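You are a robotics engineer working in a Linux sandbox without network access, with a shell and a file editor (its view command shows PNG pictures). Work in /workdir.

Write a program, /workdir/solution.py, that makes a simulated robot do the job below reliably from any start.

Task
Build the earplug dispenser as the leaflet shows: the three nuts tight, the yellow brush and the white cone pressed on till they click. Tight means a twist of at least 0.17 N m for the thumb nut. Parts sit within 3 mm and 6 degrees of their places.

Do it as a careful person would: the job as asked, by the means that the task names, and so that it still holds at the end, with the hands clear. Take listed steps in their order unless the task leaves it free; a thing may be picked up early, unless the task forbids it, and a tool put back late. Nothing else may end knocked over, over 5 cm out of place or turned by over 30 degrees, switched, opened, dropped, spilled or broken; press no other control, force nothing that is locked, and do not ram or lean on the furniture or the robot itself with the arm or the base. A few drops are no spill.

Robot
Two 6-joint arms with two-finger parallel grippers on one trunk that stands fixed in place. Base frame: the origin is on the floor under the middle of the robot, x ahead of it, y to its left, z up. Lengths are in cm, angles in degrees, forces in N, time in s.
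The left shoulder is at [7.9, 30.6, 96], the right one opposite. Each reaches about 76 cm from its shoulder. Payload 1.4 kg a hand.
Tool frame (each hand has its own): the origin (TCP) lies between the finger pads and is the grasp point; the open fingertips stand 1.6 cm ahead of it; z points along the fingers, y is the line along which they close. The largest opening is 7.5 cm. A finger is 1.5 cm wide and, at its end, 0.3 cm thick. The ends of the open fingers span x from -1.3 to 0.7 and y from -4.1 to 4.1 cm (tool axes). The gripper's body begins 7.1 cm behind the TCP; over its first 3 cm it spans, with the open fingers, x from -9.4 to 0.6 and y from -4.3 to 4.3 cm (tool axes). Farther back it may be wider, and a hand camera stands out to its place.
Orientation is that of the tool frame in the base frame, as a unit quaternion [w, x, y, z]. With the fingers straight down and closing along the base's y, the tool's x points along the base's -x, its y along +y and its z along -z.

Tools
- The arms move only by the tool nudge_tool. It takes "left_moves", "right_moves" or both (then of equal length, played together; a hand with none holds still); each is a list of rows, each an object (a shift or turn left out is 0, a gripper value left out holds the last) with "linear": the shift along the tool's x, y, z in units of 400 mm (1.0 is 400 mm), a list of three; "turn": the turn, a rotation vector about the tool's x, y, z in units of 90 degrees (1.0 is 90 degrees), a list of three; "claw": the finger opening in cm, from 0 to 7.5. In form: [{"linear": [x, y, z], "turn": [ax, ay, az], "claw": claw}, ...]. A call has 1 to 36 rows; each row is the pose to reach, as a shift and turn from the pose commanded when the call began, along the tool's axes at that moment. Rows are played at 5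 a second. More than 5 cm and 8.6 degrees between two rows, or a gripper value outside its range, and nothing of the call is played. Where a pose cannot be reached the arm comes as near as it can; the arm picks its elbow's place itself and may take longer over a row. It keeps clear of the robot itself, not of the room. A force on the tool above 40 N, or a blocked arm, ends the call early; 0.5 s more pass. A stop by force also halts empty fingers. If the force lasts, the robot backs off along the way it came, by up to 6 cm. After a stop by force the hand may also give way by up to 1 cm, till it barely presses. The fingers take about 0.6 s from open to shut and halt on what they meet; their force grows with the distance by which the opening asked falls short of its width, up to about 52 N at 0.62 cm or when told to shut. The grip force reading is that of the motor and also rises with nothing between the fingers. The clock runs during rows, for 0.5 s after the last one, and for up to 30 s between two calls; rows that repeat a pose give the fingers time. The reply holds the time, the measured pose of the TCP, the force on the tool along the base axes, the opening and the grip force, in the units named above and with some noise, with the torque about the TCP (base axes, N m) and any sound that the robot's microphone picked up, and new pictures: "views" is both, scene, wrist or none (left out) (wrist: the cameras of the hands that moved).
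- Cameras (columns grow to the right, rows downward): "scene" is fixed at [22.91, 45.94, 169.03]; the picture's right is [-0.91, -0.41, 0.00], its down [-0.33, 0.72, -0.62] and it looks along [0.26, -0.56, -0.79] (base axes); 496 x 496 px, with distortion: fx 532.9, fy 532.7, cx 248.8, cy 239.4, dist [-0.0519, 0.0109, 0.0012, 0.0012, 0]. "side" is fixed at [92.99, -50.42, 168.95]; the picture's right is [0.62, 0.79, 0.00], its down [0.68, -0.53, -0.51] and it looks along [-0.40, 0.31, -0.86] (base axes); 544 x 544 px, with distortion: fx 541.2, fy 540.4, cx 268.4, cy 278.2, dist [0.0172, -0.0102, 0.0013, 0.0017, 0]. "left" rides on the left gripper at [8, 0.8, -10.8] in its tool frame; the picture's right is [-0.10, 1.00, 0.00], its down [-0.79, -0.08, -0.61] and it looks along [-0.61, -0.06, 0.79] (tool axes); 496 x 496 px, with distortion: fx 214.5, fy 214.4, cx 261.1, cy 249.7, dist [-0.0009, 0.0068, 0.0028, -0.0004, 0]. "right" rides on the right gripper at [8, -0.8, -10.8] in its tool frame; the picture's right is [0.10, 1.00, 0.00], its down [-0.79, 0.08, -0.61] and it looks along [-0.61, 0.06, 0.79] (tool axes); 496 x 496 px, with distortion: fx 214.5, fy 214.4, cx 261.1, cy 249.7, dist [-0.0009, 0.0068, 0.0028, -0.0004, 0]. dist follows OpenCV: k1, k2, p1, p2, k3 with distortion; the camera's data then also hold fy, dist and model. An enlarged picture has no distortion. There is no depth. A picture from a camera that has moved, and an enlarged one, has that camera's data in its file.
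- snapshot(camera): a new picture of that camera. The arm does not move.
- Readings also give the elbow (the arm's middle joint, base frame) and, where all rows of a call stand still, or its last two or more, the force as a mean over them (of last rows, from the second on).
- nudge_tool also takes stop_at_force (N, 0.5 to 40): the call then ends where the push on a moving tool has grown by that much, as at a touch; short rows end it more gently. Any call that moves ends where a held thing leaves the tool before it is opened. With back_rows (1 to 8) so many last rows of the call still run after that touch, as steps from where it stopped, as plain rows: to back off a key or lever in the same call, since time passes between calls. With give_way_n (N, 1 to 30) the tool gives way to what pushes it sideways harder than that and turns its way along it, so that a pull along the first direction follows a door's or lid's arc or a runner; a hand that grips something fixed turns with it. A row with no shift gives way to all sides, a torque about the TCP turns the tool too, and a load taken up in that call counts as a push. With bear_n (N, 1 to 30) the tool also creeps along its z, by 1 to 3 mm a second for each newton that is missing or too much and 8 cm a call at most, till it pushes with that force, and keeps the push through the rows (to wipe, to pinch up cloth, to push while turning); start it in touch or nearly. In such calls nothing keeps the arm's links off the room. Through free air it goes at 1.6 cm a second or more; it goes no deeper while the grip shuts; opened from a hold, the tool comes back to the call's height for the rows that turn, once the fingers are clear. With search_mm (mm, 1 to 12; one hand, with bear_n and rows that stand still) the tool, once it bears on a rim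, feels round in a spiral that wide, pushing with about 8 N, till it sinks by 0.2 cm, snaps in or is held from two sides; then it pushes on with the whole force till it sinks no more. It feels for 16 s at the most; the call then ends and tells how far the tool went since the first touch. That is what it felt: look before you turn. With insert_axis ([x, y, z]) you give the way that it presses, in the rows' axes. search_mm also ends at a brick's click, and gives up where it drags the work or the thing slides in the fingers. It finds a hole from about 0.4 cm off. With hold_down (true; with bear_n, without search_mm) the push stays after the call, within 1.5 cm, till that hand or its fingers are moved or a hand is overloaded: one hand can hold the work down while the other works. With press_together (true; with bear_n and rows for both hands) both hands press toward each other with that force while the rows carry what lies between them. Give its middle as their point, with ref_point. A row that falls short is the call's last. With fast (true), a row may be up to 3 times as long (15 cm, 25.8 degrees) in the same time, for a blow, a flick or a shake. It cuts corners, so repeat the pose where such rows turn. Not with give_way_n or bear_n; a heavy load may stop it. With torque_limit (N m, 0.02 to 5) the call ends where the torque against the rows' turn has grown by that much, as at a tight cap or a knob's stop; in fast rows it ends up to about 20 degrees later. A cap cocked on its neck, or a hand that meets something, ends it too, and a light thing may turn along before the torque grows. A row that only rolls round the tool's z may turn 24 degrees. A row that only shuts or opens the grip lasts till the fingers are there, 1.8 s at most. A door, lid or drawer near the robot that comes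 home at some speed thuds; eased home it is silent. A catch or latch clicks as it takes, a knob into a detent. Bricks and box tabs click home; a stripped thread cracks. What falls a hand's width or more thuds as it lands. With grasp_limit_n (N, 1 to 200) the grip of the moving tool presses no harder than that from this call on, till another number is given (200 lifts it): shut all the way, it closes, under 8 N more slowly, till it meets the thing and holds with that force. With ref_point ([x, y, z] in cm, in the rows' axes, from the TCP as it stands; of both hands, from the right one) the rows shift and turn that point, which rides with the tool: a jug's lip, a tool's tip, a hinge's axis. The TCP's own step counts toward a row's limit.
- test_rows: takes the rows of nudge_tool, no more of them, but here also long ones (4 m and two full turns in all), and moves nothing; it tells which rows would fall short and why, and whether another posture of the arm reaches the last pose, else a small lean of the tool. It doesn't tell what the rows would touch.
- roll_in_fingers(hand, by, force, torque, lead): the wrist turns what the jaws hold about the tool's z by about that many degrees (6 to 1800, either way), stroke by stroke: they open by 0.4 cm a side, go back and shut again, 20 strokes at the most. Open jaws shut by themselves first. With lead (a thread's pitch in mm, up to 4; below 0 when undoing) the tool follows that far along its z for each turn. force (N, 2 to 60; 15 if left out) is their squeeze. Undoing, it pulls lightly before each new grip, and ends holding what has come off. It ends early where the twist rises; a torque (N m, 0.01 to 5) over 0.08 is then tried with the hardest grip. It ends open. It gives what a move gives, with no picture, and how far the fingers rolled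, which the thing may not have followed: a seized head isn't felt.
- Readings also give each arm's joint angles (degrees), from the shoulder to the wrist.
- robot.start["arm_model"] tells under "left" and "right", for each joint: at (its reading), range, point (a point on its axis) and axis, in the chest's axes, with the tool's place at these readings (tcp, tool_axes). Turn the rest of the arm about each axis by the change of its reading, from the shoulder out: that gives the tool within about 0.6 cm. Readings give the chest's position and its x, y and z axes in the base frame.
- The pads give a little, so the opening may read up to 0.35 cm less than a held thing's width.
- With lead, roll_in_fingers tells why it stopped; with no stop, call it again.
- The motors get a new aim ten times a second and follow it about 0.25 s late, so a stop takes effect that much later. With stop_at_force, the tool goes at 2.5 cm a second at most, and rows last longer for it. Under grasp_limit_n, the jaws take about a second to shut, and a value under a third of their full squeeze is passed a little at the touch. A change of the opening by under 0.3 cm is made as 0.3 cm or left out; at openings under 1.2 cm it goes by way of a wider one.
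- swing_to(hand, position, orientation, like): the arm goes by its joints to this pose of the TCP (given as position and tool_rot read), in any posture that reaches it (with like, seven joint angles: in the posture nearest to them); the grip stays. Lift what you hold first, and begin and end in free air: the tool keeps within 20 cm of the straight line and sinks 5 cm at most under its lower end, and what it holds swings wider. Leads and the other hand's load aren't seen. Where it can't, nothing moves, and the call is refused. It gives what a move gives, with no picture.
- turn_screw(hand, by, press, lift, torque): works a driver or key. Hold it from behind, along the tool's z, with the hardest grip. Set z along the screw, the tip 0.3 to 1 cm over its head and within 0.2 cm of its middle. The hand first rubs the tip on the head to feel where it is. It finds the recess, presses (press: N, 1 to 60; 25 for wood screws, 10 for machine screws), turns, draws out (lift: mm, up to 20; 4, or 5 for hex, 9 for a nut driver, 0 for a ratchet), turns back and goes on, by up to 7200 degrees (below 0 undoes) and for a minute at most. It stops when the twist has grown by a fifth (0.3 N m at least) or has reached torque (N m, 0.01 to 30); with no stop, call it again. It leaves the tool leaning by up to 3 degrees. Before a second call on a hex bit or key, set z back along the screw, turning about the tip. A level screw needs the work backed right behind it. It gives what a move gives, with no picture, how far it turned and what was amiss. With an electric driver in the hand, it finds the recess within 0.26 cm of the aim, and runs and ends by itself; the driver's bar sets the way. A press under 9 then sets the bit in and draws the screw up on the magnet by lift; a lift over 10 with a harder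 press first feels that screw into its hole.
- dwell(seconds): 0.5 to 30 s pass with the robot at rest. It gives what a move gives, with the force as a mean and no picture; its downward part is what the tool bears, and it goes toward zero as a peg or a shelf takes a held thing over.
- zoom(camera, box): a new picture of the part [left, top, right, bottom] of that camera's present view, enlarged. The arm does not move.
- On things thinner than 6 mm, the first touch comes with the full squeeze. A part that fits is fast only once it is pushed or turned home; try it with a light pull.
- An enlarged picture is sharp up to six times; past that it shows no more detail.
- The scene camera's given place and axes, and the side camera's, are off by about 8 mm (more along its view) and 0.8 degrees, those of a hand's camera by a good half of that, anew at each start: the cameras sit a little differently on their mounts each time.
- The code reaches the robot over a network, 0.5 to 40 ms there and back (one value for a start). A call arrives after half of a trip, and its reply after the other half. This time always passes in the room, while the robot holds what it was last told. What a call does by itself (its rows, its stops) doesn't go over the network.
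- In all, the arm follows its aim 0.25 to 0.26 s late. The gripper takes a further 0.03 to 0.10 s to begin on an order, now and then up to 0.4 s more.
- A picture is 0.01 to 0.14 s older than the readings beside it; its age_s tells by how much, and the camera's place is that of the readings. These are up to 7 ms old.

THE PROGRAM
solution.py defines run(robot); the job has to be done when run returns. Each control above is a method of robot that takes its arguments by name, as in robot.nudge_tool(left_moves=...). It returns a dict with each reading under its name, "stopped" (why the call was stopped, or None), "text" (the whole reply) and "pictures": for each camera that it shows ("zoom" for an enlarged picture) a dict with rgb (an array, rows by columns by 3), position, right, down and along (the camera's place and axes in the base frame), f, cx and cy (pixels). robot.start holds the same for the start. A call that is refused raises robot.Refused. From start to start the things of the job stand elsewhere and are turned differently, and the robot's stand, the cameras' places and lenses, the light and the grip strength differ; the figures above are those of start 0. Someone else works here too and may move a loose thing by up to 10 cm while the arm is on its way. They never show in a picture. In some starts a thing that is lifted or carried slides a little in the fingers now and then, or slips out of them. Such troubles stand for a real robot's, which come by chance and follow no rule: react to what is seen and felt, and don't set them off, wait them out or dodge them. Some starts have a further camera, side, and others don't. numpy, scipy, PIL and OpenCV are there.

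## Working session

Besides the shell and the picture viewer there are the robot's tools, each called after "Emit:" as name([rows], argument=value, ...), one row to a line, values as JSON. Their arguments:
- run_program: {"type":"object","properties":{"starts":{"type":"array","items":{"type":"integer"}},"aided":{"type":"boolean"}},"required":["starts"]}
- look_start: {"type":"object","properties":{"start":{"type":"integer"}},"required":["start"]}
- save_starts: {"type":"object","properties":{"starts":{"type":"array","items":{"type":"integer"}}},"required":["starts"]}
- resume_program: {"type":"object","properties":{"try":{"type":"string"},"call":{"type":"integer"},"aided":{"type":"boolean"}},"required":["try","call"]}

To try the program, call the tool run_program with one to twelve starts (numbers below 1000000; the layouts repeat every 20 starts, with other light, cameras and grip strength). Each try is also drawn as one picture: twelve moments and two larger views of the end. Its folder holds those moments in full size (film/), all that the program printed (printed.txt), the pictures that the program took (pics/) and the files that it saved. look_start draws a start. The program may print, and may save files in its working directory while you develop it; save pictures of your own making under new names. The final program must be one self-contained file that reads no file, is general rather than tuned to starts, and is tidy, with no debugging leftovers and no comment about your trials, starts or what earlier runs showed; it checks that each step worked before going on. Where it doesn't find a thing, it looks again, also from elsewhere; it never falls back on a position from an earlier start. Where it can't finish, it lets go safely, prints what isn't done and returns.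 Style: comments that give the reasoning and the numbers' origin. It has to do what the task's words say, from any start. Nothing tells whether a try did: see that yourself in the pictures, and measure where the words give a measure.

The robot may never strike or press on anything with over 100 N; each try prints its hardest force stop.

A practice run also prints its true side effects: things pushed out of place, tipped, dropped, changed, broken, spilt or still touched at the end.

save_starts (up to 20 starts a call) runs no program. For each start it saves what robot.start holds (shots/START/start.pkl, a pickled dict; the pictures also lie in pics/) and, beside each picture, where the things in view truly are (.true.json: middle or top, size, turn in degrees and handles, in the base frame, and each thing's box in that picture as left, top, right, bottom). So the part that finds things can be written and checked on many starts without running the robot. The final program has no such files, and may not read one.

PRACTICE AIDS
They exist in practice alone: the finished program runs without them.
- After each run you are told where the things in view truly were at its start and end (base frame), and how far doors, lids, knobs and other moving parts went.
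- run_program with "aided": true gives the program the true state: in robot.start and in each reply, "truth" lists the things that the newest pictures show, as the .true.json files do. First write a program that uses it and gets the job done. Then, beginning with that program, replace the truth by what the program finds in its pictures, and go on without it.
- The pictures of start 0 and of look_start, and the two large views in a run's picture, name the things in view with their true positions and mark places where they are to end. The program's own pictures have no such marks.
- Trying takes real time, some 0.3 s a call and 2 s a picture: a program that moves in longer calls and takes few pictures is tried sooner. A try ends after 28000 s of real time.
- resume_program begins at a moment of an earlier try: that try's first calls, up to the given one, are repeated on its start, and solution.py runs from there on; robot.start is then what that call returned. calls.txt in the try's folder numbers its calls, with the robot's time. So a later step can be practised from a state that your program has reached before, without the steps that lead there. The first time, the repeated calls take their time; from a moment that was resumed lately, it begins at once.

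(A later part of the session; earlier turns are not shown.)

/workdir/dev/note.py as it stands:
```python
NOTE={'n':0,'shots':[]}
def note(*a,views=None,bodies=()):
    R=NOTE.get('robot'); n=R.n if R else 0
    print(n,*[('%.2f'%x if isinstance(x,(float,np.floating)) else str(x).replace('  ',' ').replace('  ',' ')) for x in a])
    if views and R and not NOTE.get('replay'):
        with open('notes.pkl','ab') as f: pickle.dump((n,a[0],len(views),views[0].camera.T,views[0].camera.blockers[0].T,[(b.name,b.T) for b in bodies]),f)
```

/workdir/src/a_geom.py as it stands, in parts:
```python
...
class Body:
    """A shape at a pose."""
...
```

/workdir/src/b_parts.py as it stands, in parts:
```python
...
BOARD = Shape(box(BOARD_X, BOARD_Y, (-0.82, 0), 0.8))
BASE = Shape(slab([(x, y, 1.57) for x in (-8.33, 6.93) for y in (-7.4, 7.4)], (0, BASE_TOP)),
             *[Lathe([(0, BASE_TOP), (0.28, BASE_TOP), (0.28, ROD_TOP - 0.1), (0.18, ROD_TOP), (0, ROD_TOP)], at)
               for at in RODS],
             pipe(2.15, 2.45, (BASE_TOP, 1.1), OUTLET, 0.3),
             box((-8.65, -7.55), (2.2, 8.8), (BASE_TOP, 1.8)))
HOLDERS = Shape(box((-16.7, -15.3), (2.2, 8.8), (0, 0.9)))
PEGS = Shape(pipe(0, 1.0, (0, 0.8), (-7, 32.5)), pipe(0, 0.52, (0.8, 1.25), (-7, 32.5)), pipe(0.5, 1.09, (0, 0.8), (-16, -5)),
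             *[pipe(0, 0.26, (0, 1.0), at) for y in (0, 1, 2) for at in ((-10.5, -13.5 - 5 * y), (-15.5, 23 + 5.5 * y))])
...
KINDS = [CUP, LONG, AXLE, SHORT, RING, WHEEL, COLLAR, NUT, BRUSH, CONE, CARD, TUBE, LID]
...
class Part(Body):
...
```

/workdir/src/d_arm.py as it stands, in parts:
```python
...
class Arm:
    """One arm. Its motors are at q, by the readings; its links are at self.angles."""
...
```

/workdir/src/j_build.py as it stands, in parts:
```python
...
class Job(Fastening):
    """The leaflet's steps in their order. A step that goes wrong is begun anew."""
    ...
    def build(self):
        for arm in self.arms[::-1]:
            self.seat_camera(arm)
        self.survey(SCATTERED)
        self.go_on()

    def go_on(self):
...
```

```bash
cd /workdir; cat src/h_look.py src/i_job.py
```

```text
# ---------------------------------------------------------------- the bench: what is where

PARKED = {"left": np.array([30.0, -15, 15, 75, 0, 0]), "right": np.array([-30.0, -15, 15, 75, 0, 0])}


class Bench:
    """The two arms and all that is known to stand on the table."""

    def __init__(self, robot):
        self.robot = robot
        self.fixed = [Body(name, shape, np.eye(4)) for name, shape in (("board", BOARD), ("holders", HOLDERS), ("pegs", PEGS))]
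        self.base = Body("base", BASE, np.eye(4))
        self.loose, self.built = [Part(kind, pose(place)) for kind, place in LAID.items()], [self.base]
        views = []
        for name in ("scene", "side"):
            if name in robot.start["pictures"]:
                size = len(robot.start["pictures"][name]["rgb"])
                picture = robot.zoom(camera=name, box=[0, 0, size, size])["pictures"]["zoom"]
                views.append(View(picture, Camera(camera_pose(picture))))
        likeness, world = find_board(views, self.bodies, 75.1)
        self.arms = [Arm(robot, side, inv(world)) for side in ("right", "left")]

    @property
    def bodies(self):
        return self.fixed + self.built + self.loose

    def relief(self, without=None):
        return Relief([body for body in self.bodies if body is not without])

    def travel(self, arm, goal, opening=None):
        """Take an arm to a hand's pose or to joint angles, with the other arm out of its way."""
        for other in self.arms:
            if other is not arm and np.shape(goal) == (4, 4) and norm(other.angles - PARKED[other.side]) > 12:
                self.travel(other, PARKED[other.side])
        if np.shape(goal) == (4, 4):
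            goal = arm.solve(goal)[0].clip(LOW, HIGH)
        path = self.relief(arm.held).route(arm, goal, arm.opening if opening is None else opening)
        rows = paced(path, 3.0 if arm.held else 4.0)
        # The fingers keep their opening till they have risen clear of what they stood beside.
        claws = [opening if k >= min(6, len(rows) // 2) else None for k in range(len(rows) + 3)]
        return arm.follow(rows, claws, clear=True)

    def viewpoint(self, arm, target, distance, steep, skew, lead):
        """The hand's pose from which its camera sees a target, lead degrees off the picture's middle, clear of the fingers."""
        x, y, _ = target - arm.shoulder[:3, 3]
        azimuth = np.degrees(np.arctan2(y, x)) + skew
        R = attitude(azimuth, steep + lead - 37.6)
        return pose(target - distance * attitude(azimuth, steep)[:, 2] - R @ arm.seat[:3, 3], R)

    def seat_camera(self, arm):
        """Learn how the camera sits on its hand from its view of the fingers, against the bright table."""
        target = np.array([-13, -22 if arm.side == "right" else 22, 0])
        self.travel(arm, self.viewpoint(arm, target, 28, 22, 0, 0), 7)
        views = []
        for opening in (7, 4, 0.8):
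            arm.claw(opening)
            blockers = [Body("fingers", fingers(arm.opening), np.eye(4)), Body("palm", PALM, np.eye(4))]
            views.append(arm.picture(Camera(arm.seat, blockers), 120, 170, 280))
        free = Free([view.camera for view in views], arm.spread[SEAT, SEAT])
        locate([(view, view.camera.blockers[0]) for view in views], free, [], 0.6)
        arm.learn(np.eye(36)[SEAT], free)

    def look(self, arm, spots=(), tiles=(), marks=None, drift=0.0):
        """Take a whole picture and enlarged ones, and learn from the landmarks in them where the camera is.

        The base lies loose on the board. With drift (cm) it may have slid, and takes its share of what the fit finds."""
        camera, rates = arm.camera(), arm.camera_rates()
        marks = self.built if drift else marks or self.fixed + self.built
        others = list(dict.fromkeys(self.bodies + marks))
        slides = drift * np.eye(6)[:, [0, 1, 5]] * (1, 1, 7)
        sways = -slides
        sways[:3, 2] = np.radians(np.cross(sways[3:, 2], camera.T[:3, 3] - self.base.T[:3, 3]))
        free = Free([camera, *camera.blockers] + [arm.held] * bool(arm.held),
                    rates @ arm.spread @ rates.T + sways @ sways.T + doubt(0.01, 0.02))
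        views = [arm.picture(camera, 0, 0, 496)]
        first = locate(list(product(views, marks)), free, others, 0.55, tries=2)
        views += [arm.close_up(camera, points) for points in spots] + [arm.picture(camera, *tile) for tile in tiles]
        share = fit(list(product(views, marks)), free, others, (6, 4, 2, 2))
        note("look", arm.side, first, share, free.surprise, difference(free.T, free.start), views=views, bodies=others)
        self.sure = free.surprise < 6 and share > 0.3
        if self.sure:
            arm.learn(rates, free)
            Free(self.built, np.eye(6)).move(slides @ sways.T @ free.stiffness @ difference(free.T, free.start))
        free.move(difference(arm.hand @ arm.seat, free.T))
        return views


# ---------------------------------------------------------------- looking for parts

SURVEY = {"right": [((-11, -34, 0), -10), ((-11, -12, 0), 15), ((-10, 10, 0), -15)],
          "left": [((-10, 12, 0), 15), ((-11, 32, 0), 15), ((-10, 38, 0), -25)]}
TILES = [(left, top, 176) for top in (0, 140) for left in (0, 160, 320)]
SCATTERED = [LID, NUT, SHORT, BRUSH, CONE, LONG, TUBE]  # the easiest to tell come first


class Searching(Bench):
    """Keeping the list of loose parts complete."""

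    def lookout(self, arm, points, options, but=None):
        """The cost and the hand's pose of the best view of some points. Earlier options of viewpoint are preferred."""
        hands = np.array([self.viewpoint(arm, points.mean(0), *option) for option in product(*options)])
        free = self.relief().depth(hands, np.r_[finger_points(0, 7.5), BODY_POINTS]) < -2
        hidden = [np.any([body.hides(points + 0.2 * UP, eye) for body in self.bodies if body is not but], 0).mean()
                  for eye in (hands @ arm.seat)[:, :3, 3]]
        cost = strain(arm, hands).clip(0, 50) + np.linspace(0, 1.8, len(hands)) + 5 * np.array(hidden) + 100 * ~free
        return cost.min(), hands[cost.argmin()]

    def scan(self, arm, hand, target, spots=(), tiles=()):
        self.travel(arm, hand, 7)
        views = self.look(arm, spots, tiles, self.fixed + self.built + [part for part in self.loose if part.kind.keyed])
        return Scan(stitched(views[1:]), 0.9 * norm(views[0].camera.T[:3, 3] - target), wood_tint(views[0]), self.bodies)

    def around(self, point, radius):
        """Scans of a round patch from two sides."""
        ring, scans = point + radius * np.array([heading(a) for a in range(0, 360, 45)]), []
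        for skews in ((-25, -8), (25, 8)):
            options = ((23 + radius, 30 + radius), (30, 41, 52), skews, [10 + radius])
            ways = [(*self.lookout(arm, np.array([point + UP]), options), arm) for arm in self.arms]
            _, hand, arm = min(ways, key=lambda way: way[0] + norm(way[2].hand[:3, 3] - point) / 30)
            scans.append(self.scan(arm, hand, point, [np.r_[ring, [point + min(radius, 5) * UP]]]))
        return scans

    def missing(self, kind):
        return len(kind.places) - sum(part.kind is kind for part in self.loose + self.built[1:])

    def accept(self, offers, least):
        for score, part in distinct(offers):
            if score > least and self.missing(part.kind) and not any(overlap(part, other) for other in self.loose):
                note("found", part.name, score, part.middle, angle(part.T[:3, 2], UP))
                self.loose.append(part)

    def gather(self, offers):
        """Take missing parts from among these scores and parts. Doubtful ones get a closer look first."""
        checked = []
        for score, part in offers:
            if 0.7 * LIKELY < score < CERTAIN and self.missing(part.kind):
                rivals = sorted([s for s, other in checked if other.kind is part.kind and other not in self.loose])
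                if len(rivals) < self.missing(part.kind) or score > 0.75 * rivals[-self.missing(part.kind)]:
                    scans = self.around(part.middle, part.kind.size + 2)
                    was = score, part.middle
                    score, part = (find_parts([part.kind], scans, self.bodies, part.middle, 2.5) + [(0, part)])[0]
                    note("closer", part.name, *was, score, part.middle, angle(part.T[:3, 2], UP), views=[scans[-1].view], bodies=[part])
            checked.append((score, part))
            self.accept(checked, CERTAIN)
        self.accept(checked, LIKELY)

    def survey(self, kinds, askew=0):
        """Look over the whole table for parts of these kinds."""
        scans = [self.scan(arm, self.viewpoint(arm, np.array(target), 40, 32, skew + askew, 25), target, tiles=TILES)
                 for arm in self.arms for target, skew in SURVEY[arm.side]]
        offers = find_parts(kinds, scans, self.bodies)
        scans.clear()
        self.gather(offers)

    def seek(self, part):
        """Look for a part round the place where it was last seen."""
        self.loose.remove(part)
        near = np.r_[part.middle[:2], 0]
        self.gather(find_parts([part.kind], self.around(near, 14), self.bodies, near, 14))


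# ---------------------------------------------------------------- taking and placing

NEAR_VIEWS = ((19, 23, 28), (35, 45, 55), (0, -25, 25), [12])


def turned(spread, R):
    """A pose's covariance, given along the axes R, along the world's."""
    both = np.kron(np.eye(2), R)
    return both @ spread @ both.T


def extent(part, margin=0.0):
    points = apply(part.T, part.kind.corners)
    return points + margin * unit(points - part.middle)


class Handling(Searching):
    """Moving one part at a time."""

    def refit(self, part, views, shift=0.4, turn=6):
        """Find a part anew near where it is thought to lie. Gives the share of its edges that showed."""
        pairs = list(product(views, [part]))
        spread = doubt((shift, shift, shift / 3), min(turn, 2.5 * turn / part.kind.size))
        share = locate(pairs, Free([part], unspun(spread, part), pose(part.middle)), self.bodies)
        # On level ground it can only lie in a few ways, which settles its height and tilt.
        corners, axis = extent(part), part.T[:3, 2]
        floor = ground(corners)
        rests = [*part.kind.rests, 180 * part.kind.flips]
        rest = min(rests, key=lambda tilt: abs(tilt - angle(axis, UP)))
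        if np.ptp(floor) == 0 and abs(corners[:, 2].min() - floor[0]) < 0.3 and abs(rest - angle(axis, UP)) < 8 and rest % 90 == 0:
            R = swing(axis, rot(rest * unit(np.cross(UP, axis))) @ UP) @ part.T[:3, :3]
            part.T = pose(part.middle - R @ part.kind.middle, R)
            part.T = raised(part.T, floor[0] - extent(part)[:, 2].min())
            spread = doubt((0.1, 0.1, 0.05), (0.2, 0.2, 2))
            share = fit(pairs, Free([part], unspun(spread, part), pose(part.middle)), self.bodies)
        note("refit", part.name, share, part.T[:3, 3], angle(part.T[:3, 2], UP), views=views, bodies=self.bodies)
        return share

    def look_at_held(self, arm, spots, drift=0.0):
        """Measure how the held part sits in the fingers."""
        part = arm.held
        views = self.look(arm, spots, drift=drift)
        pairs, results = list(product(views, [part])), []
        # The jaws centre it and set it square; along them it may have slid or swung, now and then a long way.
        for grip, slid, price in ((arm.taken, 0.12, 0), (arm.grip, 0.5, 0.05)):
            part.T = arm.hand @ grip
            spread = turned(doubt((slid, 0.05, slid), (1.5, 25 * slid, 1.5)), arm.hand[:3, :3])
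            share = locate(pairs, Free([part], unspun(spread, part), pose(apply(arm.hand, PAD))), self.bodies, tries=2)
            results.append((share - price, part.T))
        share, part.T = max(results, key=lambda result: result[0])
        # Only its size in the picture tells how far off a part is, which is vague for a small one.
        sight = unit(part.middle - views[0].camera.T[:3, 3])
        farther = sight @ (part.middle - apply(arm.hand @ arm.taken, part.kind.middle))
        part.T = moved(part.T, -sight * np.clip(farther, -0.3, 0.3) * max(1 - (part.kind.size / 2.6) ** 2, 0))
        arm.grip = inv(arm.hand) @ part.T
        note("held", part.name, results[0][0], results[1][0], farther, apply(arm.grip, part.kind.middle) - apply(arm.taken, part.kind.middle), difference(arm.grip, arm.taken)[3:], views=views, bodies=self.bodies)
        return views

    def gap(self, hand, part):
        """How much wider than a part the jaws have room to open there."""
        relief = self.relief(part)
        return next((gap for gap, margin, _ in ROOMS if relief.fits(hand[None], part.kind.width, gap, margin)[0]), ROOMS[-1][0])

    def inspect(self, arm, part, opening=None):
        """Look at a part from above and near by, and find it anew. Gives the share of its edges that showed."""
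        self.travel(arm, self.lookout(arm, extent(part), NEAR_VIEWS, part)[1], opening)
        return self.refit(part, self.look(arm, [extent(part, 1.2)])[1:], 0.5, 8)

    def take(self, leg):
        """Pick up the leg's part. Gives the leg as it is after a close look."""
        arm, part, kind = leg.arm, leg.part, leg.part.kind
        hand, wide = np.eye(4), min(kind.width + 3, 7.4)
        for near in range(3):
            if near:
                hand = leg.start @ leg.grasp
                above = max(extent(part)[:, 2].max() - apply(hand, PAD)[2], 0) + 1.3
                self.travel(arm, raised(hand, above + 2.5), wide)
                share = self.refit(part, self.look(arm, [extent(part, 0.7)])[1:], 0.15, 3)
            else:
                share = self.inspect(arm, part, wide)
            if share < 0.35:
                raise Gone(f"the {kind.name} is not where it was seen")
            leg = Leg(arm, part, picks(arm, part, self.relief(part)), leg.ahead)
            if np.isinf(leg.cost):
                raise Trouble(f"the {kind.name} can't be reached")
            change = difference(leg.start @ leg.grasp, hand)
            if norm(change[:3]) < 1.5 and norm(change[3:]) < 12:
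                break
        hand = leg.start @ leg.grasp
        opening = kind.width + self.gap(hand, part)
        slack = np.diag(1 / np.array([0.13, 0.13, 0.13, 2.5, 2.5, 3]))
        arm.line(raised(hand, above), claw=opening)
        arm.settle(raised(hand, above), PAD, slack / (1 + opening - kind.width))
        arm.line(hand, 0.6)
        arm.settle(hand, PAD, slack, 6)
        arm.claw(0, 6, grasp_limit_n=kind.squeeze)
        note("took", kind.name, arm.side, arm.opening, arm.reply[arm.side + "_grip_force"], difference(arm.hand, hand))
        if not arm.clasps(kind):
            arm.claw(max(opening, min(arm.opening + 0.5, 7.5)))
            raise Gone(f"the fingers missed the {kind.name}")
        # The jaws have drawn the part to their middle and set it square.
        axis = leg.start[:3, 2] * np.sign(leg.start[:3, 2] @ part.T[:3, 2])
        R = swing(part.T[:3, 2], axis) @ part.T[:3, :3]
        part.T = pose(apply(leg.start, kind.middle) - R @ kind.middle, R)
        leg.start, leg.goal = part.T, leg.goal @ inv(leg.start) @ part.T
        miss = difference(inv(arm.hand) @ hand, np.eye(4)) * (1, 0, 1, 0, 1, 0)
        arm.held, arm.clicked = part, False
        arm.grip = arm.taken = pose(miss[:3], rot(miss[3:])) @ inv(hand) @ part.T
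        arm.line(raised(arm.hand, 2.5), 0.8)
        return leg

    def align(self, arm, goal, point, height):
        """Bring the held part to where the shoulder alone, lowering it by this height, takes it to a goal."""
        hand = goal @ inv(arm.grip)
        sink = arm.rates(arm.solve(hand)[0], point)[:3, 1]
        hand = moved(hand, sink * height / sink[2])
        weights = np.diag(1 / np.array([0.05, 0.05, 0.25, 1.5, 1.5, 0.5 if arm.held.kind.spins >= 180 else 3]))
        weights[:2, 2] = -sink[:2] / sink[2] * weights[0, 0]
        if norm(difference(hand, arm.hand)[:3]) > 0.5:
            arm.line(hand, 0.6)
        return arm.settle(hand, apply(arm.grip @ inv(goal), point), weights)

    def engage(self, arm, mouth, tip, depth):
        """Lower the held part till its tip (a point of its own frame) is that deep in the mouth of its guide.

        Where it meets the rim, the wrist bears down lightly and sways sideways while the sinking shoulder
        slides it forward, so it combs the rim for the hole."""
        shoulder, sway = np.eye(6)[[1, 4]]
        for push in range(7):
            miss = apply(arm.held.T, tip) - mouth
            note("sink", miss, arm.reply[arm.side + "_ft_force"])
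            if miss[2] < -depth or norm(miss[:2]) > 0.5:
                break
            rates = arm.rates(arm.angles, mouth)[:3]
            if miss[2] > 0.08 and push < 3:
                arm.follow([arm.angles - shoulder * (miss[2] + 0.35) / rates[2, 1]])
                continue
            centre = arm.rest(arm.q) + arm.effort(arm.q, -1.5 * UP) * (0, 0.5, 0, 1, 1, 1)
            centre += shoulder * friction(arm.q) - sway * (rates[:2, 4] @ miss[:2]) / (rates[:, 4] @ rates[:, 4])
            swings = np.repeat([1, -1, 0.85, -0.7, 0.5], 2) * (1.5 + 0.2 * push)
            arm.send([centre + sway * a - shoulder * 0.025 * k / rates[2, 1] for k, a in enumerate([*swings, 0])])
        return (apply(arm.held.T, tip) - mouth)[2] < -depth

    def insert(self, leg, place):
        """Start the held part on its guide. Gives its pose at the leg's end."""
        arm, part, kind = leg.arm, leg.part, leg.part.kind
        end = inv(self.base.T) @ leg.goal
        start = raised(end, place[2] + kind.entry - apply(end, kind.corners)[:, 2].min())
        tip = apply(inv(start), place + UP * kind.entry)
        guide = next((body for body in self.built[1:] if body.kind is kind.guide), None)
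        spots = [np.r_[apply(raised(start, 1), kind.corners), [place + UP * (kind.entry - 1)]]]
        if kind.spins == 360:
            spots = [rod + np.r_[np.eye(3), -np.eye(3)] * 2 for rod in np.array(on_rods(ROD_TOP + 0.5))]

        def frame():
            """The base's frame after a new look, shifted by the play of the part that guides."""
            views = self.look_at_held(arm, [apply(self.base.T, points) for points in spots], 0.04)
            if not guide:
                return self.base.T
            middle = apply(self.base.T, guide.kind.places[0] + guide.kind.middle)
            guide.T = moved(guide.T, middle - guide.middle)
            fit(list(product(views, [guide])), Free([guide], doubt((0.05, 0.05, 0.02), 0.2)), self.bodies)
            return moved(self.base.T, guide.middle - middle)

        self.travel(arm, raised(self.base.T @ start, 1.5) @ inv(arm.grip))
        T = frame() @ start
        self.align(arm, T, apply(T, tip), 0.5)
        forth = unit((T[:3, 3] - apply(arm.hand, (0, 0, -20))) * (1, 1, 0))
        for short in (0, -0.12, 0.15, -0.25, 0.3):
            T = frame() @ start
            mouth = apply(T, tip)
            self.align(arm, moved(T, -short * forth), mouth - short * forth, 0.5)
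            depth = min(0.7 * kind.entry, 0.45)
            if self.engage(arm, mouth, tip, depth):
                T = frame()
                miss = apply(part.T, tip) - apply(T @ start, tip)
                note("engaged", miss)
                if norm(miss[:2]) < 0.55 and miss[2] < 0.1 - depth:
                    return moved(T @ end, miss * (0.7, 0.7, 0))
            arm.line(raised(arm.hand, mouth[2] + 0.6 - apply(part.T, tip)[2]), 0.6)
        raise Trouble(f"the {kind.name} would not go in")

    def lower(self, arm, goal):
        """Slide the held part down to a goal."""
        for push in range(3):
            height = (arm.held.middle - apply(goal, arm.held.kind.middle))[2]
            note("down", height, difference(arm.held.T, goal), arm.reply[arm.side + "_ft_force"])
            if height < 0.15:
                return
            arm.line(raised(goal, -0.1 - 0.15 * push) @ inv(arm.grip), 0.8)

    def set_down(self, arm, goal):
        """Put the held part down and let go of it."""
        part = arm.held
        self.travel(arm, raised(goal, 1.5) @ inv(arm.grip))
        self.look_at_held(arm, [extent(part, 0.7)])
        hand = goal @ inv(arm.grip)
        arm.line(raised(hand, 0.5), 0.6)
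        arm.settle(raised(hand, 0.5), PAD, np.diag(1 / np.array([0.4, 0.4, 0.2, 1, 1, 5])), 3)
        self.lower(arm, raised(goal, -0.1))
        self.let_go(arm)
        part.T = goal

    def let_go(self, arm):
        part = arm.held
        arm.held = None
        arm.send([arm.rest(arm.q)] * 4, [None] + [part.kind.width + self.gap(arm.hand, part)] * 3)
        arm.line(raised(arm.hand, max(extent(part)[:, 2].max() - apply(arm.hand, PAD)[2], 0) + 3), 0.8)
```

```bash
cd /workdir; cat src/j_build.py; echo ------; cat dev/common.py; echo -----; cat dev/build.py dev/note.py dev/rec.py dev/main.py dev/show.py dev/ed.py
```

```text
# ---------------------------------------------------------------- fastening

TIGHT = 0.33  # N m: about twice what the task asks, since the reading is good to some hundredths only
SEATED = np.diag(1 / np.array([0.3, 0.3, 0.25, 3, 3, 8]))  # how well the open fingers must stand round a nut


class Fastening(Handling):
    """Screwing nuts down and pressing clips home."""

    def nut_height(self, arm, nut, sweep):
        """Look at a nut on its rod. Gives its height above its seat."""
        seat = inv(self.base.T) @ nut.T
        self.travel(arm, raised(self.base.T @ sweep[len(sweep) // 2], seat[2, 3] - NUT_SEAT + 2), 4.4)
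        views = self.look(arm, [extent(nut, 1)], drift=0.2)
        seen = Part(NUT, nut.T)
        share = locate([(views[1], seen)], Free([seen], doubt((0.04, 0.04, 0.2), 0.5)),
                       [body for body in self.bodies if body is not nut], tries=2)
        note("nut", share, seen.T[2, 3], difference(self.base.T, np.eye(4)), views=views, bodies=[seen])
        if share < 0.3:
            raise Trouble("a nut is not on its rod")
        nut.T[2, 3] = seen.T[2, 3]
        return max(nut.T[2, 3] - NUT_SEAT, 0)

    def turns(self, arm, nut, degrees):
        """Joint angles that centre the jaws on a nut and carry them round it, clockwise, by each of these angles."""
        hand, axis = arm.hand, pose(nut.middle)
        hand = moved(hand, hand[:3, 1] * (hand[:3, 1] @ (nut.middle - hand[:3, 3])))
        return arm.solve(np.array([axis @ pose(R=rot(-UP * a)) @ inv(axis) @ hand for a in degrees]))[0]

    def tighten(self, arm, nut, span, idle):
        """One stroke in small steps with the hardest grip. Tells whether the nut is tight.

        A seated nut takes about 0.015 N m more for each degree. idle is what the torque reads as a free nut turns."""
        arm.claw(0, 1, grasp_limit_n=200)
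        done, twists = 0, [0, 0, 0]
        path = self.turns(arm, nut, range(span + 1))
        while done < span and abs(arm.opening - NUT.width) < 0.4:
            step = min(15 if twists[-1] < 0.06 else 8 if twists[-1] < 0.17 else 4, span - done)
            way, aims = arm.lead(path[done + step:done:-4][::-1])
            twists.append(arm.send(aims, None, way)[arm.side + "_wrist_torque"][2] - idle)
            done += step
            if twists[-1] > TIGHT and twists[-2] > TIGHT - 0.1:
                break
        note("tighten", done, np.array(twists[3:]), arm.opening)
        arm.send([arm.rest(arm.q)])
        return min(twists[-2:]) > TIGHT - 0.1

    def screw_down(self, nut):
        """Run a nut down its thread with light strokes, which slip where it seats, and tighten it."""
        seat = moved(nut.T, UP * (NUT_SEAT - nut.T[2, 3]))
        relief = self.relief(nut)
        arm, (worth, sweep) = max(((arm, widest_sweep(arm, seat, relief)) for arm in self.arms), key=lambda way: way[1][0])
        sweep, span = inv(self.base.T) @ sweep, 5 * (len(sweep) - 1)
        readings, snug, unseen = [0.08], False, np.inf
        for _ in range(int(2 * 360 * THREAD / PITCH / span)):
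            back = sweep[::-1]
            if unseen > 6:
                height, unseen, back = self.nut_height(arm, nut, sweep), 0, sweep[len(sweep) // 2::-1]
            # On the way back the fingertips stay beside the nut's head, but over the collar's wall.
            first = raised(self.base.T @ sweep[0], height)
            path = arm.solve(np.r_[raised(self.base.T @ back, max(height, 0.6)), [first]])[0]
            way, aims = arm.lead(paced(np.r_[[arm.angles], path], 4.1))
            arm.send([arm.aim] + aims + [aims[-1]] * 2 + [arm.rest(way[-1])],
                     [max(arm.opening, 3.1)] * 3 + [4] * (len(aims) - 3) + [3.3] * 4, way[:-4], grasp_limit_n=200)
            unseen += 1
            if arm.settle(first, PAD, SEATED, 3) > 2.2:
                unseen = np.inf
            elif snug or height < 0.01:
                if self.tighten(arm, nut, span, np.median(readings)):
                    arm.claw(3.1, 1)
                    if self.nut_height(arm, nut, sweep) > 0.2:
                        raise Trouble("a nut jams above its seat")
                    nut.T[2, 3] = NUT_SEAT
                    return
                snug = False
            else:
                count = span // 8 + 1
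                way, aims = arm.lead(self.turns(arm, nut, span * np.r_[np.arange(0.5, count), count] / count))
                reply = arm.send([arm.aim] + aims, NUT.width - 0.2, way)
                readings.append(reply[arm.side + "_wrist_torque"][2])
                note("stroke", height, arm.opening, reply[arm.side + "_grip_force"], readings[-1])
                snug = height < 0.12 and readings[-1] > np.median(readings) + 0.055
                if reply[arm.side + "_grip_force"] > 4:
                    height = max(height - PITCH * span / 360, 0)
                    nut.T[2, 3] = NUT_SEAT + height
                else:
                    unseen = np.inf
            if unseen > 6:
                arm.claw(3.1, 1)
        raise Trouble("a nut does not get tight")

    def press_home(self, arm):
        """Press the held part straight down, each time harder, till it clicks. Push fits take 24 N at most.

        The pushes are short: the soft wrist trails them so far that a lasting one counts as a blocked arm."""
        for force in (14, 20, 26, 26, 31, 36):
            if not arm.clicked:
                light, hard = [arm.rest(arm.q) + arm.effort(arm.q, -f * UP) for f in (3, force)]
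                reply = arm.send(np.linspace(light, hard, 4)[[0, 1, 2, 3, 3, 2, 1, 0]])
                note("press", force, arm.held.T[:3, 3], reply[arm.side + "_ft_force"], extra(reply))
        if not arm.clicked:
            raise Trouble(f"the {arm.held.name} does not click")

    def confirm(self, arm, part, place):
        """Check by a look that a part which was let go sits at its place, and count it as built."""
        kind = part.kind
        spin = rotvec(self.base.T[:3, :3].T @ part.T[:3, :3])[2]
        R = self.base.T[:3, :3] @ rot(UP * (kind.spins * round(spin / kind.spins) if kind.keyed else spin))
        home = inv(self.base.T) @ pose(apply(self.base.T, place), R)
        for again in (False, True):
            part.T = self.base.T @ home
            if again:
                self.travel(arm, self.lookout(arm, extent(part), ((19, 24), (55, 45, 65), (-25, 25, 0), [12]), part)[1], 7)
            views = self.look(arm, [extent(part, 0.7)], drift=0.1)
            free = Free([part], unspun(doubt((0.1, 0.1, 0.2 + kind.fall / 2), 2.5 / kind.size), part), pose(part.middle))
            share = locate(list(product(views, [part])), free, self.bodies, tries=3)
            miss = difference(free.T, free.start)
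            note("confirm", kind.name, share, miss, views=views, bodies=self.bodies)
            if share > 0.3 and norm(miss[:2]) < 0.35 and miss[2] < (0.4 if kind is NUT else 0.2) and np.abs(miss[3:]).max() < 5:
                part.T = self.base.T @ home
                self.loose.remove(part)
                self.built.append(part)
                return
        raise (Trouble if share > 0.4 else Gone)(f"the {kind.name} does not sit at its place")


# ---------------------------------------------------------------- the whole job

class Job(Fastening):
    """The leaflet's steps in their order. A step that goes wrong is begun anew."""

    def carry(self, leg, place):
        """Do one leg. Tells whether its part is now at its place."""
        self.leg = leg = self.take(leg)
        arm, part = leg.arm, leg.part
        if not leg.last:
            self.set_down(arm, leg.goal)
            return False
        goal = self.insert(leg, place)
        if part.kind in (BRUSH, CONE):
            self.press_home(arm)
        else:
            self.lower(arm, goal)
        self.let_go(arm)
        self.confirm(arm, part, place)
        return True

    def recover(self, trouble):
        """Free the hand, putting what it holds back where it was taken, and find the part if it is gone."""
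        arm, part = self.leg.arm, self.leg.part
        if arm.held and not isinstance(trouble, Gone):
            return self.set_down(arm, self.leg.start)
        arm.held = None
        if arm.reply[arm.side + "_grip_force"] > 4:
            arm.claw(min(arm.opening + 0.8, 7.5))
        arm.line(raised(arm.hand, 4))
        if isinstance(trouble, Gone) and part in self.loose:
            self.seek(part)

    def bring(self, kind, place):
        """Bring a part of this kind to a place in the dispenser. Gives that part."""
        trouble, spoilt, surveys = None, [], [-14, 14, 0]
        for _ in range(16):
            try:
                if trouble:
                    self.recover(trouble)
                    trouble = None
                while surveys and not any(part.kind is kind for part in self.loose):
                    self.survey([kind], surveys.pop(0))
                parts = [part for part in self.loose if part.kind is kind]
                if not parts or len(spoilt) > 7:
                    break
                self.leg = plan(self, parts, place, spoilt)
                note("LEG", kind.name, self.leg.arm.side, self.leg.cost, self.leg.last, self.leg.arm.reply["clock"])
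                if np.isinf(self.leg.cost):
                    raise Gone(f"the {kind.name} can't be reached")
                if self.carry(self.leg, place):
                    return self.leg.part
            except Trouble as new:
                note("TROUBLE", new)
                trouble = new
                spoilt.append(self.leg.grasp)
        raise Trouble(f"the {kind.name} could not be found or put in")

    def build(self):
        for arm in self.arms[::-1]:
            self.seat_camera(arm)
        self.survey(SCATTERED)
        self.go_on()

    def go_on(self):
        for kind in KINDS:
            for place in kind.places[sum(part.kind is kind for part in self.built[1:]):]:
                save(self)
                part = self.bring(kind, np.array(place))
                if kind is NUT and SCREW:
                    save(self)
                    self.screw_down(part)
------
KN={k.name:k for k in KINDS}
def layout(robot):
    LAY=pickle.load(open('/workdir/dev/lay.pkl','rb')); st=lambda s:{3:(0,-5),15:(0,-5),16:(0,-5),6:(-15,-15),9:(-15,-15),18:(-15,-15)}.get(s,(0,0))
    C=np.array([t['centre'] for t in robot.start['truth']])
    s=min(LAY,key=lambda s:np.sort([norm(C-apply(T,KN[n].middle)-(61+st(s)[0],-12+st(s)[1],75.1),axis=1).min() for n,T in LAY[s]])[:9].sum())
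    note('layout',s); return s,[Part(KN[n],T) for n,T in LAY[s]]
def begin(robot,sides=('right','left')):
    B=Bench(robot); s,P=layout(robot); B.loose=B.laid+P; B.layout=s
    for A in B.arms:
        if A.side in sides:
            B.seat_camera(A)
            for t,skew in SURVEY[A.side]:
                B.travel(A,B.viewpoint(A,np.array([*t,0.]),40,32,skew,20),.3); B.look(A,tiles=[(40,0,240),(230,0,240)],marks=B.fixed+B.built+B.laid)
    return B
def save(B):
    """checkpoint for resume_program, keyed by the robot's clock"""
    import os
    d={'arms':[{k:v for k,v in vars(A).items() if k not in('robot','held','reply','lens')}|{'held':B.loose.index(A.held) if A.held else None,'lens':{**A.lens,'rgb':[0]*496},'reply':{**A.reply,'pictures':None}} for A in B.arms],
       'loose':[(p.name,p.T) for p in B.loose],'built':[(p.name,p.T) for p in B.built]}
    os.makedirs('ck',exist_ok=True); pickle.dump(d,open('ck_%d.pkl'%NOTE['robot'].n,'wb')); note('SAVED')
def restore(robot,f,cls):
    d=pickle.load(open(f,'rb')); B=cls.__new__(cls); B.robot=robot
    B.fixed=[Body(n,sh,np.eye(4)) for n,sh in(("board", BOARD), ("holders", HOLDERS), ("pegs", PEGS))]
    B.base=Body('base',BASE,dict(d['built']).get('base',np.eye(4)))
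    B.loose=[Part(KN[n],T) for n,T in d['loose']]; B.built=[B.base]+[Part(KN[n],T) for n,T in d['built'] if n!='base']; B.arms=[]; B.laid=[]
    for a in d['arms']:
        A=Arm.__new__(Arm); A.drag,A.bias=np.zeros((2,6)); vars(A).update(a); A.robot=robot; A.held=None if a['held'] is None else B.loose[a['held']]; B.arms.append(A)
    return B
def extra(r): return [l for l in r['text'].split('\n') if not l.startswith(('clock','left_','right_','chest','right joints','left joints'))]
def snap(B):
    for b in B.built[1:]:
        pl=min(b.kind.places,key=lambda p:norm(b.middle-p)); R=swing(b.T[:3,2],UP*np.sign(b.T[2,2]))@b.T[:3,:3]; b.T=pose(pl+b.kind.middle-R@b.kind.middle,R)
def steps(B,kinds,screw=True):
    for k in kinds:
        for pl in k.places:
            pl=np.array(pl,float)
            for i in range(4):
                L=plan(B,[p for p in B.loose if p.kind is k],pl); note('LEG',k.name,L.arm.side,L.cost,L.last,max(a.reply['clock'] for a in B.arms))
                if B.carry(L,pl): break
            if k is NUT and screw: B.screw_down(L.part)
            save(B)
-----
"""build.py [main.py] : src/*.py (+ dev recorder + main) -> solution.py"""
import glob,sys
s=''.join(open(f).read() for f in sorted(glob.glob('/workdir/src/*.py')))
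if len(sys.argv)>1:
    s+='\n\n'+open('/workdir/dev/note.py').read()+open('/workdir/dev/rec.py').read()
    for m in sys.argv[1:]: s+='\n\n'+open(m).read()
open('/workdir/solution.py','w').write(s); compile(s,'solution.py','exec'); print(len(s.splitlines()),'lines')
NOTE={'n':0,'shots':[]}
def note(*a,views=None,bodies=()):
    R=NOTE.get('robot'); n=R.n if R else 0
    print(n,*[('%.2f'%x if isinstance(x,(float,np.floating)) else str(x).replace('  ',' ').replace('  ',' ')) for x in a])
    if views and R and not NOTE.get('replay'):
        with open('notes.pkl','ab') as f: pickle.dump((n,a[0],len(views),views[0].camera.T,views[0].camera.blockers[0].T,[(b.name,b.T) for b in bodies]),f)
import pickle, sys, time, traceback
np.set_printoptions(precision=2, suppress=True, linewidth=200)
class Recorder:
    def __init__(s, robot):
        s.robot, s.f, s.n = robot, open('rec.pkl', 'wb'), 0
        s.start, s.Refused = robot.start, robot.Refused
        s.real = {}
        s.put('start', {}, robot.start)
    def put(s, name, kw, r):
        r = dict(r)
        r['pictures'] = {k: {**p, 'rgb': cv2.imencode('.png', p['rgb'])[1]} for k, p in (r.get('pictures') or {}).items()}
        pickle.dump((name, kw, r), s.f); s.f.flush()
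    def __getattr__(s, name):
        def call(**kw):
            t = time.time(); r = getattr(s.robot, name)(**kw); s.n += 1
            e = s.real.setdefault(name, [0, 0]); e[0] += 1; e[1] += time.time() - t
            s.put(name, kw, {**r, 'real': time.time() - t}); return r
        return call
def run(robot):
    out = sys.stdout; sys.stdout = open('log.txt', 'w', buffering=1); t = time.time(); R = Recorder(robot); msg = ''; NOTE['robot'] = R
    try: msg = main(R) or ''
    except Exception: msg = traceback.format_exc()[-600:]; traceback.print_exc(file=sys.stdout)
    sys.stdout = out
    print(msg, 'real %.0f' % (time.time() - t), {k: (v[0], round(v[1])) for k, v in R.real.items()})
def main(robot):
    B=restore(robot,'/workdir/runs/017_start8/ck_443.pkl',Fastening); snap(B)
    for k in KINDS[8:]:
        try: steps(B,[k])
        except Trouble as e:
            note('TROUBLE',e)
            if any(A.held for A in B.arms): raise
"""show.py run tag first last [step] : overlays of noted views -> /tmp/a.png ; joints(run,a,b,side)"""
from load import *
from close1 import notes
SH={k.name:k.shape for k in KINDS}|{'board':BOARD,'base':BASE,'holders':HOLDERS,'pegs':PEGS}
def rd(r): return glob.glob('/workdir/runs/'+r.replace('/','_start'))[0]
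def joints(run,a,b,side='right'):
    A=Arm.__new__(Arm); A.side=side; q0=None
    for i,(n,k,r) in enumerate(records(rd(run))):
        if a<=i<=b and n!='zoom':
            q=A.motor_angles(r); print(i,n[:5],len(k.get(side+'_moves',[])),q if q0 is None else q-q0,r[side+'_position'],r[side+'_ft_force'],r[side+'_gripper_width'],r['stopped'] or ''); q0=q
def noted(run,tags,a,b):
    d=rd(run); R=records(d); out=[]
    for n,tag,k,T,H,B in notes(d):
        if a<=n<=b and tag in tags.split(','):
            side=R[n][1]['camera']; w=[r[side+'_gripper_width'] for _,_,r in R[:n] if side+'_gripper_width' in r][-1]
            cam=Camera(T,[Body('f',fingers(w),H),Body('p',PALM,H)])
            out.append((n,[View(decode(R[i][2])['pictures']['zoom'],cam) for i in range(n-k+1,n+1)],[Body(m,SH[m],t) for m,t in B]))
    return out
if __name__=='__main__':
    a=sys.argv
    if a[2] in('right','left'): joints(a[1],int(a[3]),int(a[4]),a[2])
    else:
        N=noted(a[1],a[2],int(a[3]),int(a[4]))[::int(a[5]) if len(a)>5 else 1]; I=[(n,overlay(v,B,v.camera.blockers)) for n,V,B in N for v in V][:12]
        mont([i for n,i in I],'/tmp/a.png',min(len(I),3 if len(I)<7 else 4),labels=[n for n,i in I],size=496 if len(I)<7 else 400)
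def sub(f,a,b,n=1):
    f=f if f.startswith('/') else '/workdir/src/'+f+'.py'
    s=open(f).read(); assert a in s,(f,a); open(f,'w').write(s.replace(a,b) if n==0 else s.replace(a,b,n))
def between(f,a,b,new):
    """replace from the start of a up to (not including) b; b None: to the end"""
    f=f if f.startswith('/') else '/workdir/src/'+f+'.py'
    s=open(f).read(); i=s.index(a); j=len(s) if b is None else s.index(b,i+1); open(f,'w').write(s[:i]+new+s[j:])
```

```bash
cd /workdir
cat > dev/common.py <<'E'
KN={k.name:k for k in KINDS}
def save(B):
    """checkpoint for resume_program, keyed by the call number"""
    d={'arms':[{k:v for k,v in vars(A).items() if k not in('robot','held','reply','lens')}|{'held':B.loose.index(A.held) if A.held else None,'lens':{**A.lens,'rgb':[0]*496},'reply':{**A.reply,'pictures':None}} for A in B.arms],
       'loose':[(p.name,p.T) for p in B.loose],'built':[(p.name,p.T) for p in B.built]}
    pickle.dump(d,open('ck_%d.pkl'%NOTE['robot'].n,'wb')); note('SAVED', 'real %.0f'%(time.time()-NOTE['t0']))
NOTE['t0']=time.time()
def restore(robot,f,cls):
    d=pickle.load(open(f,'rb')); B=cls.__new__(cls); B.robot=robot
    B.fixed=[Body(n,sh,np.eye(4)) for n,sh in(("board", BOARD), ("holders", HOLDERS), ("pegs", PEGS))]
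    B.base=Body('base',BASE,dict(d['built']).get('base',np.eye(4)))
    B.loose=[Part(KN[n],T) for n,T in d['loose']]; B.built=[B.base]+[Part(KN[n],T) for n,T in d['built'] if n!='base']; B.arms=[]
    for a in d['arms']:
        A=Arm.__new__(Arm); A.drag,A.bias=np.zeros((2,6)); vars(A).update(a); A.robot=robot; A.held=None if a['held'] is None else B.loose[a['held']]; B.arms.append(A)
    return B
def extra(r): return [l for l in r['text'].split('\n') if not l.startswith(('clock','left_','right_','chest','right joints','left joints'))]
E
cat > dev/main.py <<'E'
SCREW=False
def main(robot):
    Job(robot).build()
E
python dev/build.py dev/common.py dev/main.py; df -h /workdir | tail -1; du -sh runs
```

```text
2139 lines
/dev/vda        252G  3.2G   78G   4% /
1.6G	runs
```

Emit:
run_program(starts=[120,121,123,126])

```text
start 120: the program ran to its end; ended at 1681 s after 1011 calls; force stops 0; side effects: none; picture: runs/026_start120/film.png
truly, at the start (base frame, cm): catch cup middle [46.5, 3.0, 76.4], turned -90.0 degrees; long sleeve middle [39.1, 12.1, 74.8], turned 90.0 degrees; long sleeve middle [41.6, 15.3, 77.3], turned -70.0 degrees; long sleeve middle [75.1, 17.4, 76.2], turned 20.0 degrees; axle plate middle [62.6, 7.0, 77.1], turned -90.0 degrees; glide ring middle [54.0, 20.5, 76.2], turned -90.0 degrees; dosing wheel middle [65.0, 20.0, 77.5], turned -90.0 degrees; short sleeve middle [40.7, -34.5, 75.5], turned -83.0 degrees; short sleeve middle [44.1, -27.0, 76.6], turned 16.0 degrees; short sleeve middle [50.5, -35.5, 76.6], turned -90.0 degrees; collar plate middle [62.6, -30.5, 76.0], turned -90.0 degrees; hopper tube middle [66.0, -52.2, 78.7], turned -2.0 degrees; hopper lid middle [55.0, -44.5, 76.6], turned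 -90.0 degrees; sign card middle [45.0, -6.5, 77.2], turned -90.0 degrees; thumb nut middle [40.5, -15.0, 75.0], turned 94.0 degrees; thumb nut middle [48.0, -18.2, 75.9], turned -78.0 degrees
truly, at the end (base frame, cm): catch cup middle [58.5, -12.0, 77.2], turned -110.0 degrees; long sleeve middle [58.8, -5.8, 78.1], turned 111.0 degrees; long sleeve middle [67.6, -12.1, 78.1], turned -107.0 degrees; long sleeve middle [58.7, -18.2, 78.1], turned 2.0 degrees; axle plate middle [62.5, -12.1, 82.3], turned -90.0 degrees; glide ring middle [60.9, -12.0, 81.2], turned -110.0 degrees; dosing wheel middle [60.8, -12.1, 83.9], turned -91.0 degrees; short sleeve middle [58.7, -5.9, 82.4], turned -53.0 degrees; short sleeve middle [67.5, -12.1, 82.4], turned 27.0 degrees; short sleeve middle [58.8, -18.3, 82.4], turned -70.0 degrees; collar plate middle [62.5, -12.1, 84.7], turned -90.0 degrees; hopper tube middle [61.0, -12.0, 88.4], turned 22.0 degrees; hopper lid middle [61.0, -12.0, 93.1], turned -55.0 degrees; sign card middle [52.6, -6.5, 78.0], turned -90.0 degrees; thumb nut middle [58.8, -18.2, 85.8], turned 105.0 degrees; thumb nut middle [67.6, -12.0, 85.8], turned -63.0 degrees
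 real 4137 {'zoom': (372, 457), 'swing_to': (3, 3), 'nudge_tool': (636, 3402)}

start 121: the program ran to its end; ended at 1482 s after 919 calls; force stops 0; side effects: none; picture: runs/026_start121/film.png
truly, at the start (base frame, cm): catch cup middle [46.5, 3.0, 76.4], turned -90.0 degrees; long sleeve middle [39.2, 23.7, 74.8], turned 87.0 degrees; long sleeve middle [41.8, 12.6, 77.3], turned 132.0 degrees; long sleeve middle [46.8, 25.0, 77.3], turned 133.0 degrees; axle plate middle [62.6, 7.0, 77.1], turned -90.0 degrees; glide ring middle [54.0, 20.5, 76.2], turned -90.0 degrees; dosing wheel middle [65.0, 20.0, 77.5], turned -90.0 degrees; short sleeve middle [50.5, -25.5, 76.6], turned -90.0 degrees; short sleeve middle [53.5, -35.2, 76.6], turned -178.0 degrees; short sleeve middle [50.5, -35.5, 76.6], turned -90.0 degrees; collar plate middle [62.6, -30.5, 76.0], turned -90.0 degrees; hopper tube middle [70.4, -46.0, 79.1], turned 104.0 degrees; hopper lid middle [54.4, -48.0, 76.6], turned 28.0 degrees; sign card middle [45.0, -6.5, 77.2], turned -90.0 degrees; thumb nut middle [74.7, -26.3, 74.8], turned 179.0 degrees; thumb nut middle [47.8, -21.3, 75.9], turned 115.0 degrees
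truly, at the end (base frame, cm): catch cup middle [58.5, -12.1, 77.2], turned -112.0 degrees; long sleeve middle [58.9, -18.3, 78.1], turned 25.0 degrees; long sleeve middle [67.7, -12.1, 78.1], turned 97.0 degrees; long sleeve middle [59.0, -5.8, 78.1], turned 107.0 degrees; axle plate middle [62.7, -12.1, 82.3], turned -90.0 degrees; glide ring middle [61.1, -12.1, 81.2], turned -124.0 degrees; dosing wheel middle [61.0, -12.1, 83.9], turned -91.0 degrees; short sleeve middle [59.0, -5.9, 82.4], turned -71.0 degrees; short sleeve middle [58.9, -18.3, 82.4], turned -160.0 degrees; short sleeve middle [67.7, -12.2, 82.4], turned -67.0 degrees; collar plate middle [62.7, -12.2, 84.7], turned -90.0 degrees; hopper tube middle [61.2, -12.2, 88.4], turned 142.0 degrees; hopper lid middle [61.2, -12.2, 93.1], turned 72.0 degrees; sign card middle [52.9, -6.5, 78.0], turned -91.0 degrees; thumb nut middle [58.9, -18.3, 85.8], turned -167.0 degrees; thumb nut middle [59.0, -5.9, 85.8], turned 159.0 degrees
 real 3341 {'zoom': (354, 451), 'swing_to': (4, 3), 'nudge_tool': (561, 2631)}

start 123: the program ran to its end; ended at 1138 s after 720 calls; force stops 0; side effects: none; picture: runs/026_start123/film.png
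truly, at the start (base frame, cm): catch cup middle [46.5, -2.0, 76.4], turned -90.0 degrees; long sleeve middle [46.2, 24.9, 76.2], turned -94.0 degrees; long sleeve middle [63.9, 22.7, 76.2], turned 31.0 degrees; long sleeve middle [48.0, -15.3, 77.3], turned -32.0 degrees; axle plate middle [62.6, 2.0, 77.1], turned -90.0 degrees; glide ring middle [54.0, 15.5, 76.2], turned -90.0 degrees; dosing wheel middle [65.0, 15.0, 77.5], turned -90.0 degrees; short sleeve middle [74.4, -35.3, 75.5], turned 21.0 degrees; short sleeve middle [43.1, -25.0, 76.6], turned 132.0 degrees; short sleeve middle [50.5, -40.5, 76.6], turned -90.0 degrees; collar plate middle [62.6, -35.5, 76.0], turned -90.0 degrees; hopper tube middle [70.8, -55.8, 78.6], turned -6.0 degrees; hopper lid middle [43.6, -57.0, 76.2], turned -116.0 degrees; sign card middle [45.0, -11.5, 77.2], turned -90.0 degrees; thumb nut middle [47.0, -29.3, 75.9], turned 59.0 degrees; thumb nut middle [39.1, -19.5, 75.2], turned 85.0 degrees
truly, at the end (base frame, cm): catch cup middle [58.4, -17.0, 77.2], turned -110.0 degrees; long sleeve middle [58.8, -10.8, 78.1], turned -128.0 degrees; long sleeve middle [58.8, -23.3, 78.1], turned -26.0 degrees; long sleeve middle [67.7, -17.0, 78.1], turned -38.0 degrees; axle plate middle [62.7, -17.1, 82.3], turned -90.0 degrees; glide ring middle [61.2, -17.2, 81.2], turned -113.0 degrees; dosing wheel middle [61.1, -17.1, 83.9], turned -89.0 degrees; short sleeve middle [58.9, -23.3, 82.4], turned 61.0 degrees; short sleeve middle [67.7, -17.1, 82.4], turned 142.0 degrees; short sleeve middle [58.9, -10.9, 82.4], turned -57.0 degrees; collar plate middle [62.7, -17.0, 84.7], turned -90.0 degrees; hopper tube middle [70.9, -55.9, 78.6], turned -6.0 degrees; hopper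 lid middle [43.6, -57.1, 76.2], turned -116.0 degrees; sign card middle [45.0, -11.5, 77.2], turned -90.0 degrees; thumb nut middle [58.9, -10.9, 85.8], turned 79.0 degrees; thumb nut middle [58.9, -23.3, 85.8], turned -5.0 degrees
Traceback (most recent call last):
  File "solution.py", line 2113, in run
    try: msg = main(R) or ''
               ~~~~^^^
  File "solution.py", line 2139, in main
    Job(robot).build()
    ~~~~~~~~~~~~~~~~^^
  File "solution.py", line 2075, in build
    self.go_on()
    ~~~~~~~~~~^^
  File "solution.py", line 2081, in go_on
    part = self.bring(kind, np.array(place))
  File "solution.py", line 2069, in bring
    raise Trouble(f"the {kind.name} could not be found or put in")
<run_path>.Trouble: the cone could not be found or put in
 real 2697 {'zoom': (298, 355), 'swing_to': (2, 2), 'nudge_tool': (420, 2112)}

start 126: the program ran to its end; ended at 534 s after 389 calls; force stops 0; side effects: none; picture: runs/026_start126/film.png
truly, at the start (base frame, cm): catch cup middle [31.5, -12.0, 76.4], turned -90.0 degrees; long sleeve middle [28.5, 15.0, 76.2], turned -92.0 degrees; long sleeve middle [40.8, 12.0, 76.2], turned -136.0 degrees; long sleeve middle [32.1, 16.6, 76.2], turned -86.0 degrees; axle plate middle [47.6, -8.0, 77.1], turned -90.0 degrees; glide ring middle [39.0, 5.5, 76.2], turned -90.0 degrees; dosing wheel middle [50.0, 5.0, 77.5], turned -90.0 degrees; short sleeve middle [24.7, -45.4, 74.8], turned 97.0 degrees; short sleeve middle [59.2, -34.6, 75.5], turned 23.0 degrees; short sleeve middle [35.5, -50.5, 76.6], turned -90.0 degrees; collar plate middle [47.6, -45.5, 76.0], turned -90.0 degrees; hopper tube middle [51.9, -64.1, 79.1], turned -66.0 degrees; hopper lid middle [40.0, -59.5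, 76.6], turned -90.0 degrees; sign card middle [30.0, -21.5, 77.2], turned -90.0 degrees; thumb nut middle [25.5, -40.8, 75.1], turned -155.0 degrees; thumb nut middle [31.5, -43.0, 75.9], turned 135.0 degrees
truly, at the end (base frame, cm): catch cup middle [43.5, -27.0, 77.2], turned -120.0 degrees; long sleeve middle [43.8, -20.8, 78.1], turned -142.0 degrees; long sleeve middle [43.8, -33.2, 78.1], turned 171.0 degrees; long sleeve middle [52.7, -26.9, 78.1], turned -140.0 degrees; axle plate middle [47.6, -27.0, 82.3], turned -90.0 degrees; glide ring middle [39.0, 5.5, 76.2], turned -90.0 degrees; dosing wheel middle [50.0, 5.0, 77.5], turned -90.0 degrees; short sleeve middle [24.7, -45.4, 74.8], turned 97.0 degrees; short sleeve middle [43.9, -20.8, 82.4], turned 26.0 degrees; short sleeve middle [52.6, -26.9, 82.4], turned -49.0 degrees; collar plate middle [47.6, -45.5, 76.0], turned -90.0 degrees; hopper tube middle [51.9, -64.1, 79.1], turned -66.0 degrees; hopper lid middle [40.0, -59.5, 76.6], turned -90.0 degrees; sign card middle [30.0, -21.5, 77.2], turned -90.0 degrees; thumb nut middle [25.5, -40.8, 75.1], turned -159.0 degrees; thumb nut middle [31.5, -43.0, 75.9], turned 135.0 degrees
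                       orientation=[w, x, y, z], like=self.reply[self.side + "_joint angles"]))
                                  ^^^^^^^^^^^^^^^^^^^^^^^^^^^^^^^^^^^^^^^^^^^^^^^^^^^^^^^^^^^^^^^^^^^^^^^
  File "solution.py", line 2107, in call
    t = time.time(); r = getattr(s.robot, name)(**kw); s.n += 1
                         ~~~~~~~~~~~~~~~~~~~~~~^^^^^^
           ~~~~~~~~~~~~^^
Refused: it found no way there; nothing moved
 real 1037 {'zoom': (166, 179), 'swing_to': (25, 21), 'nudge_tool': (197, 680)}
```

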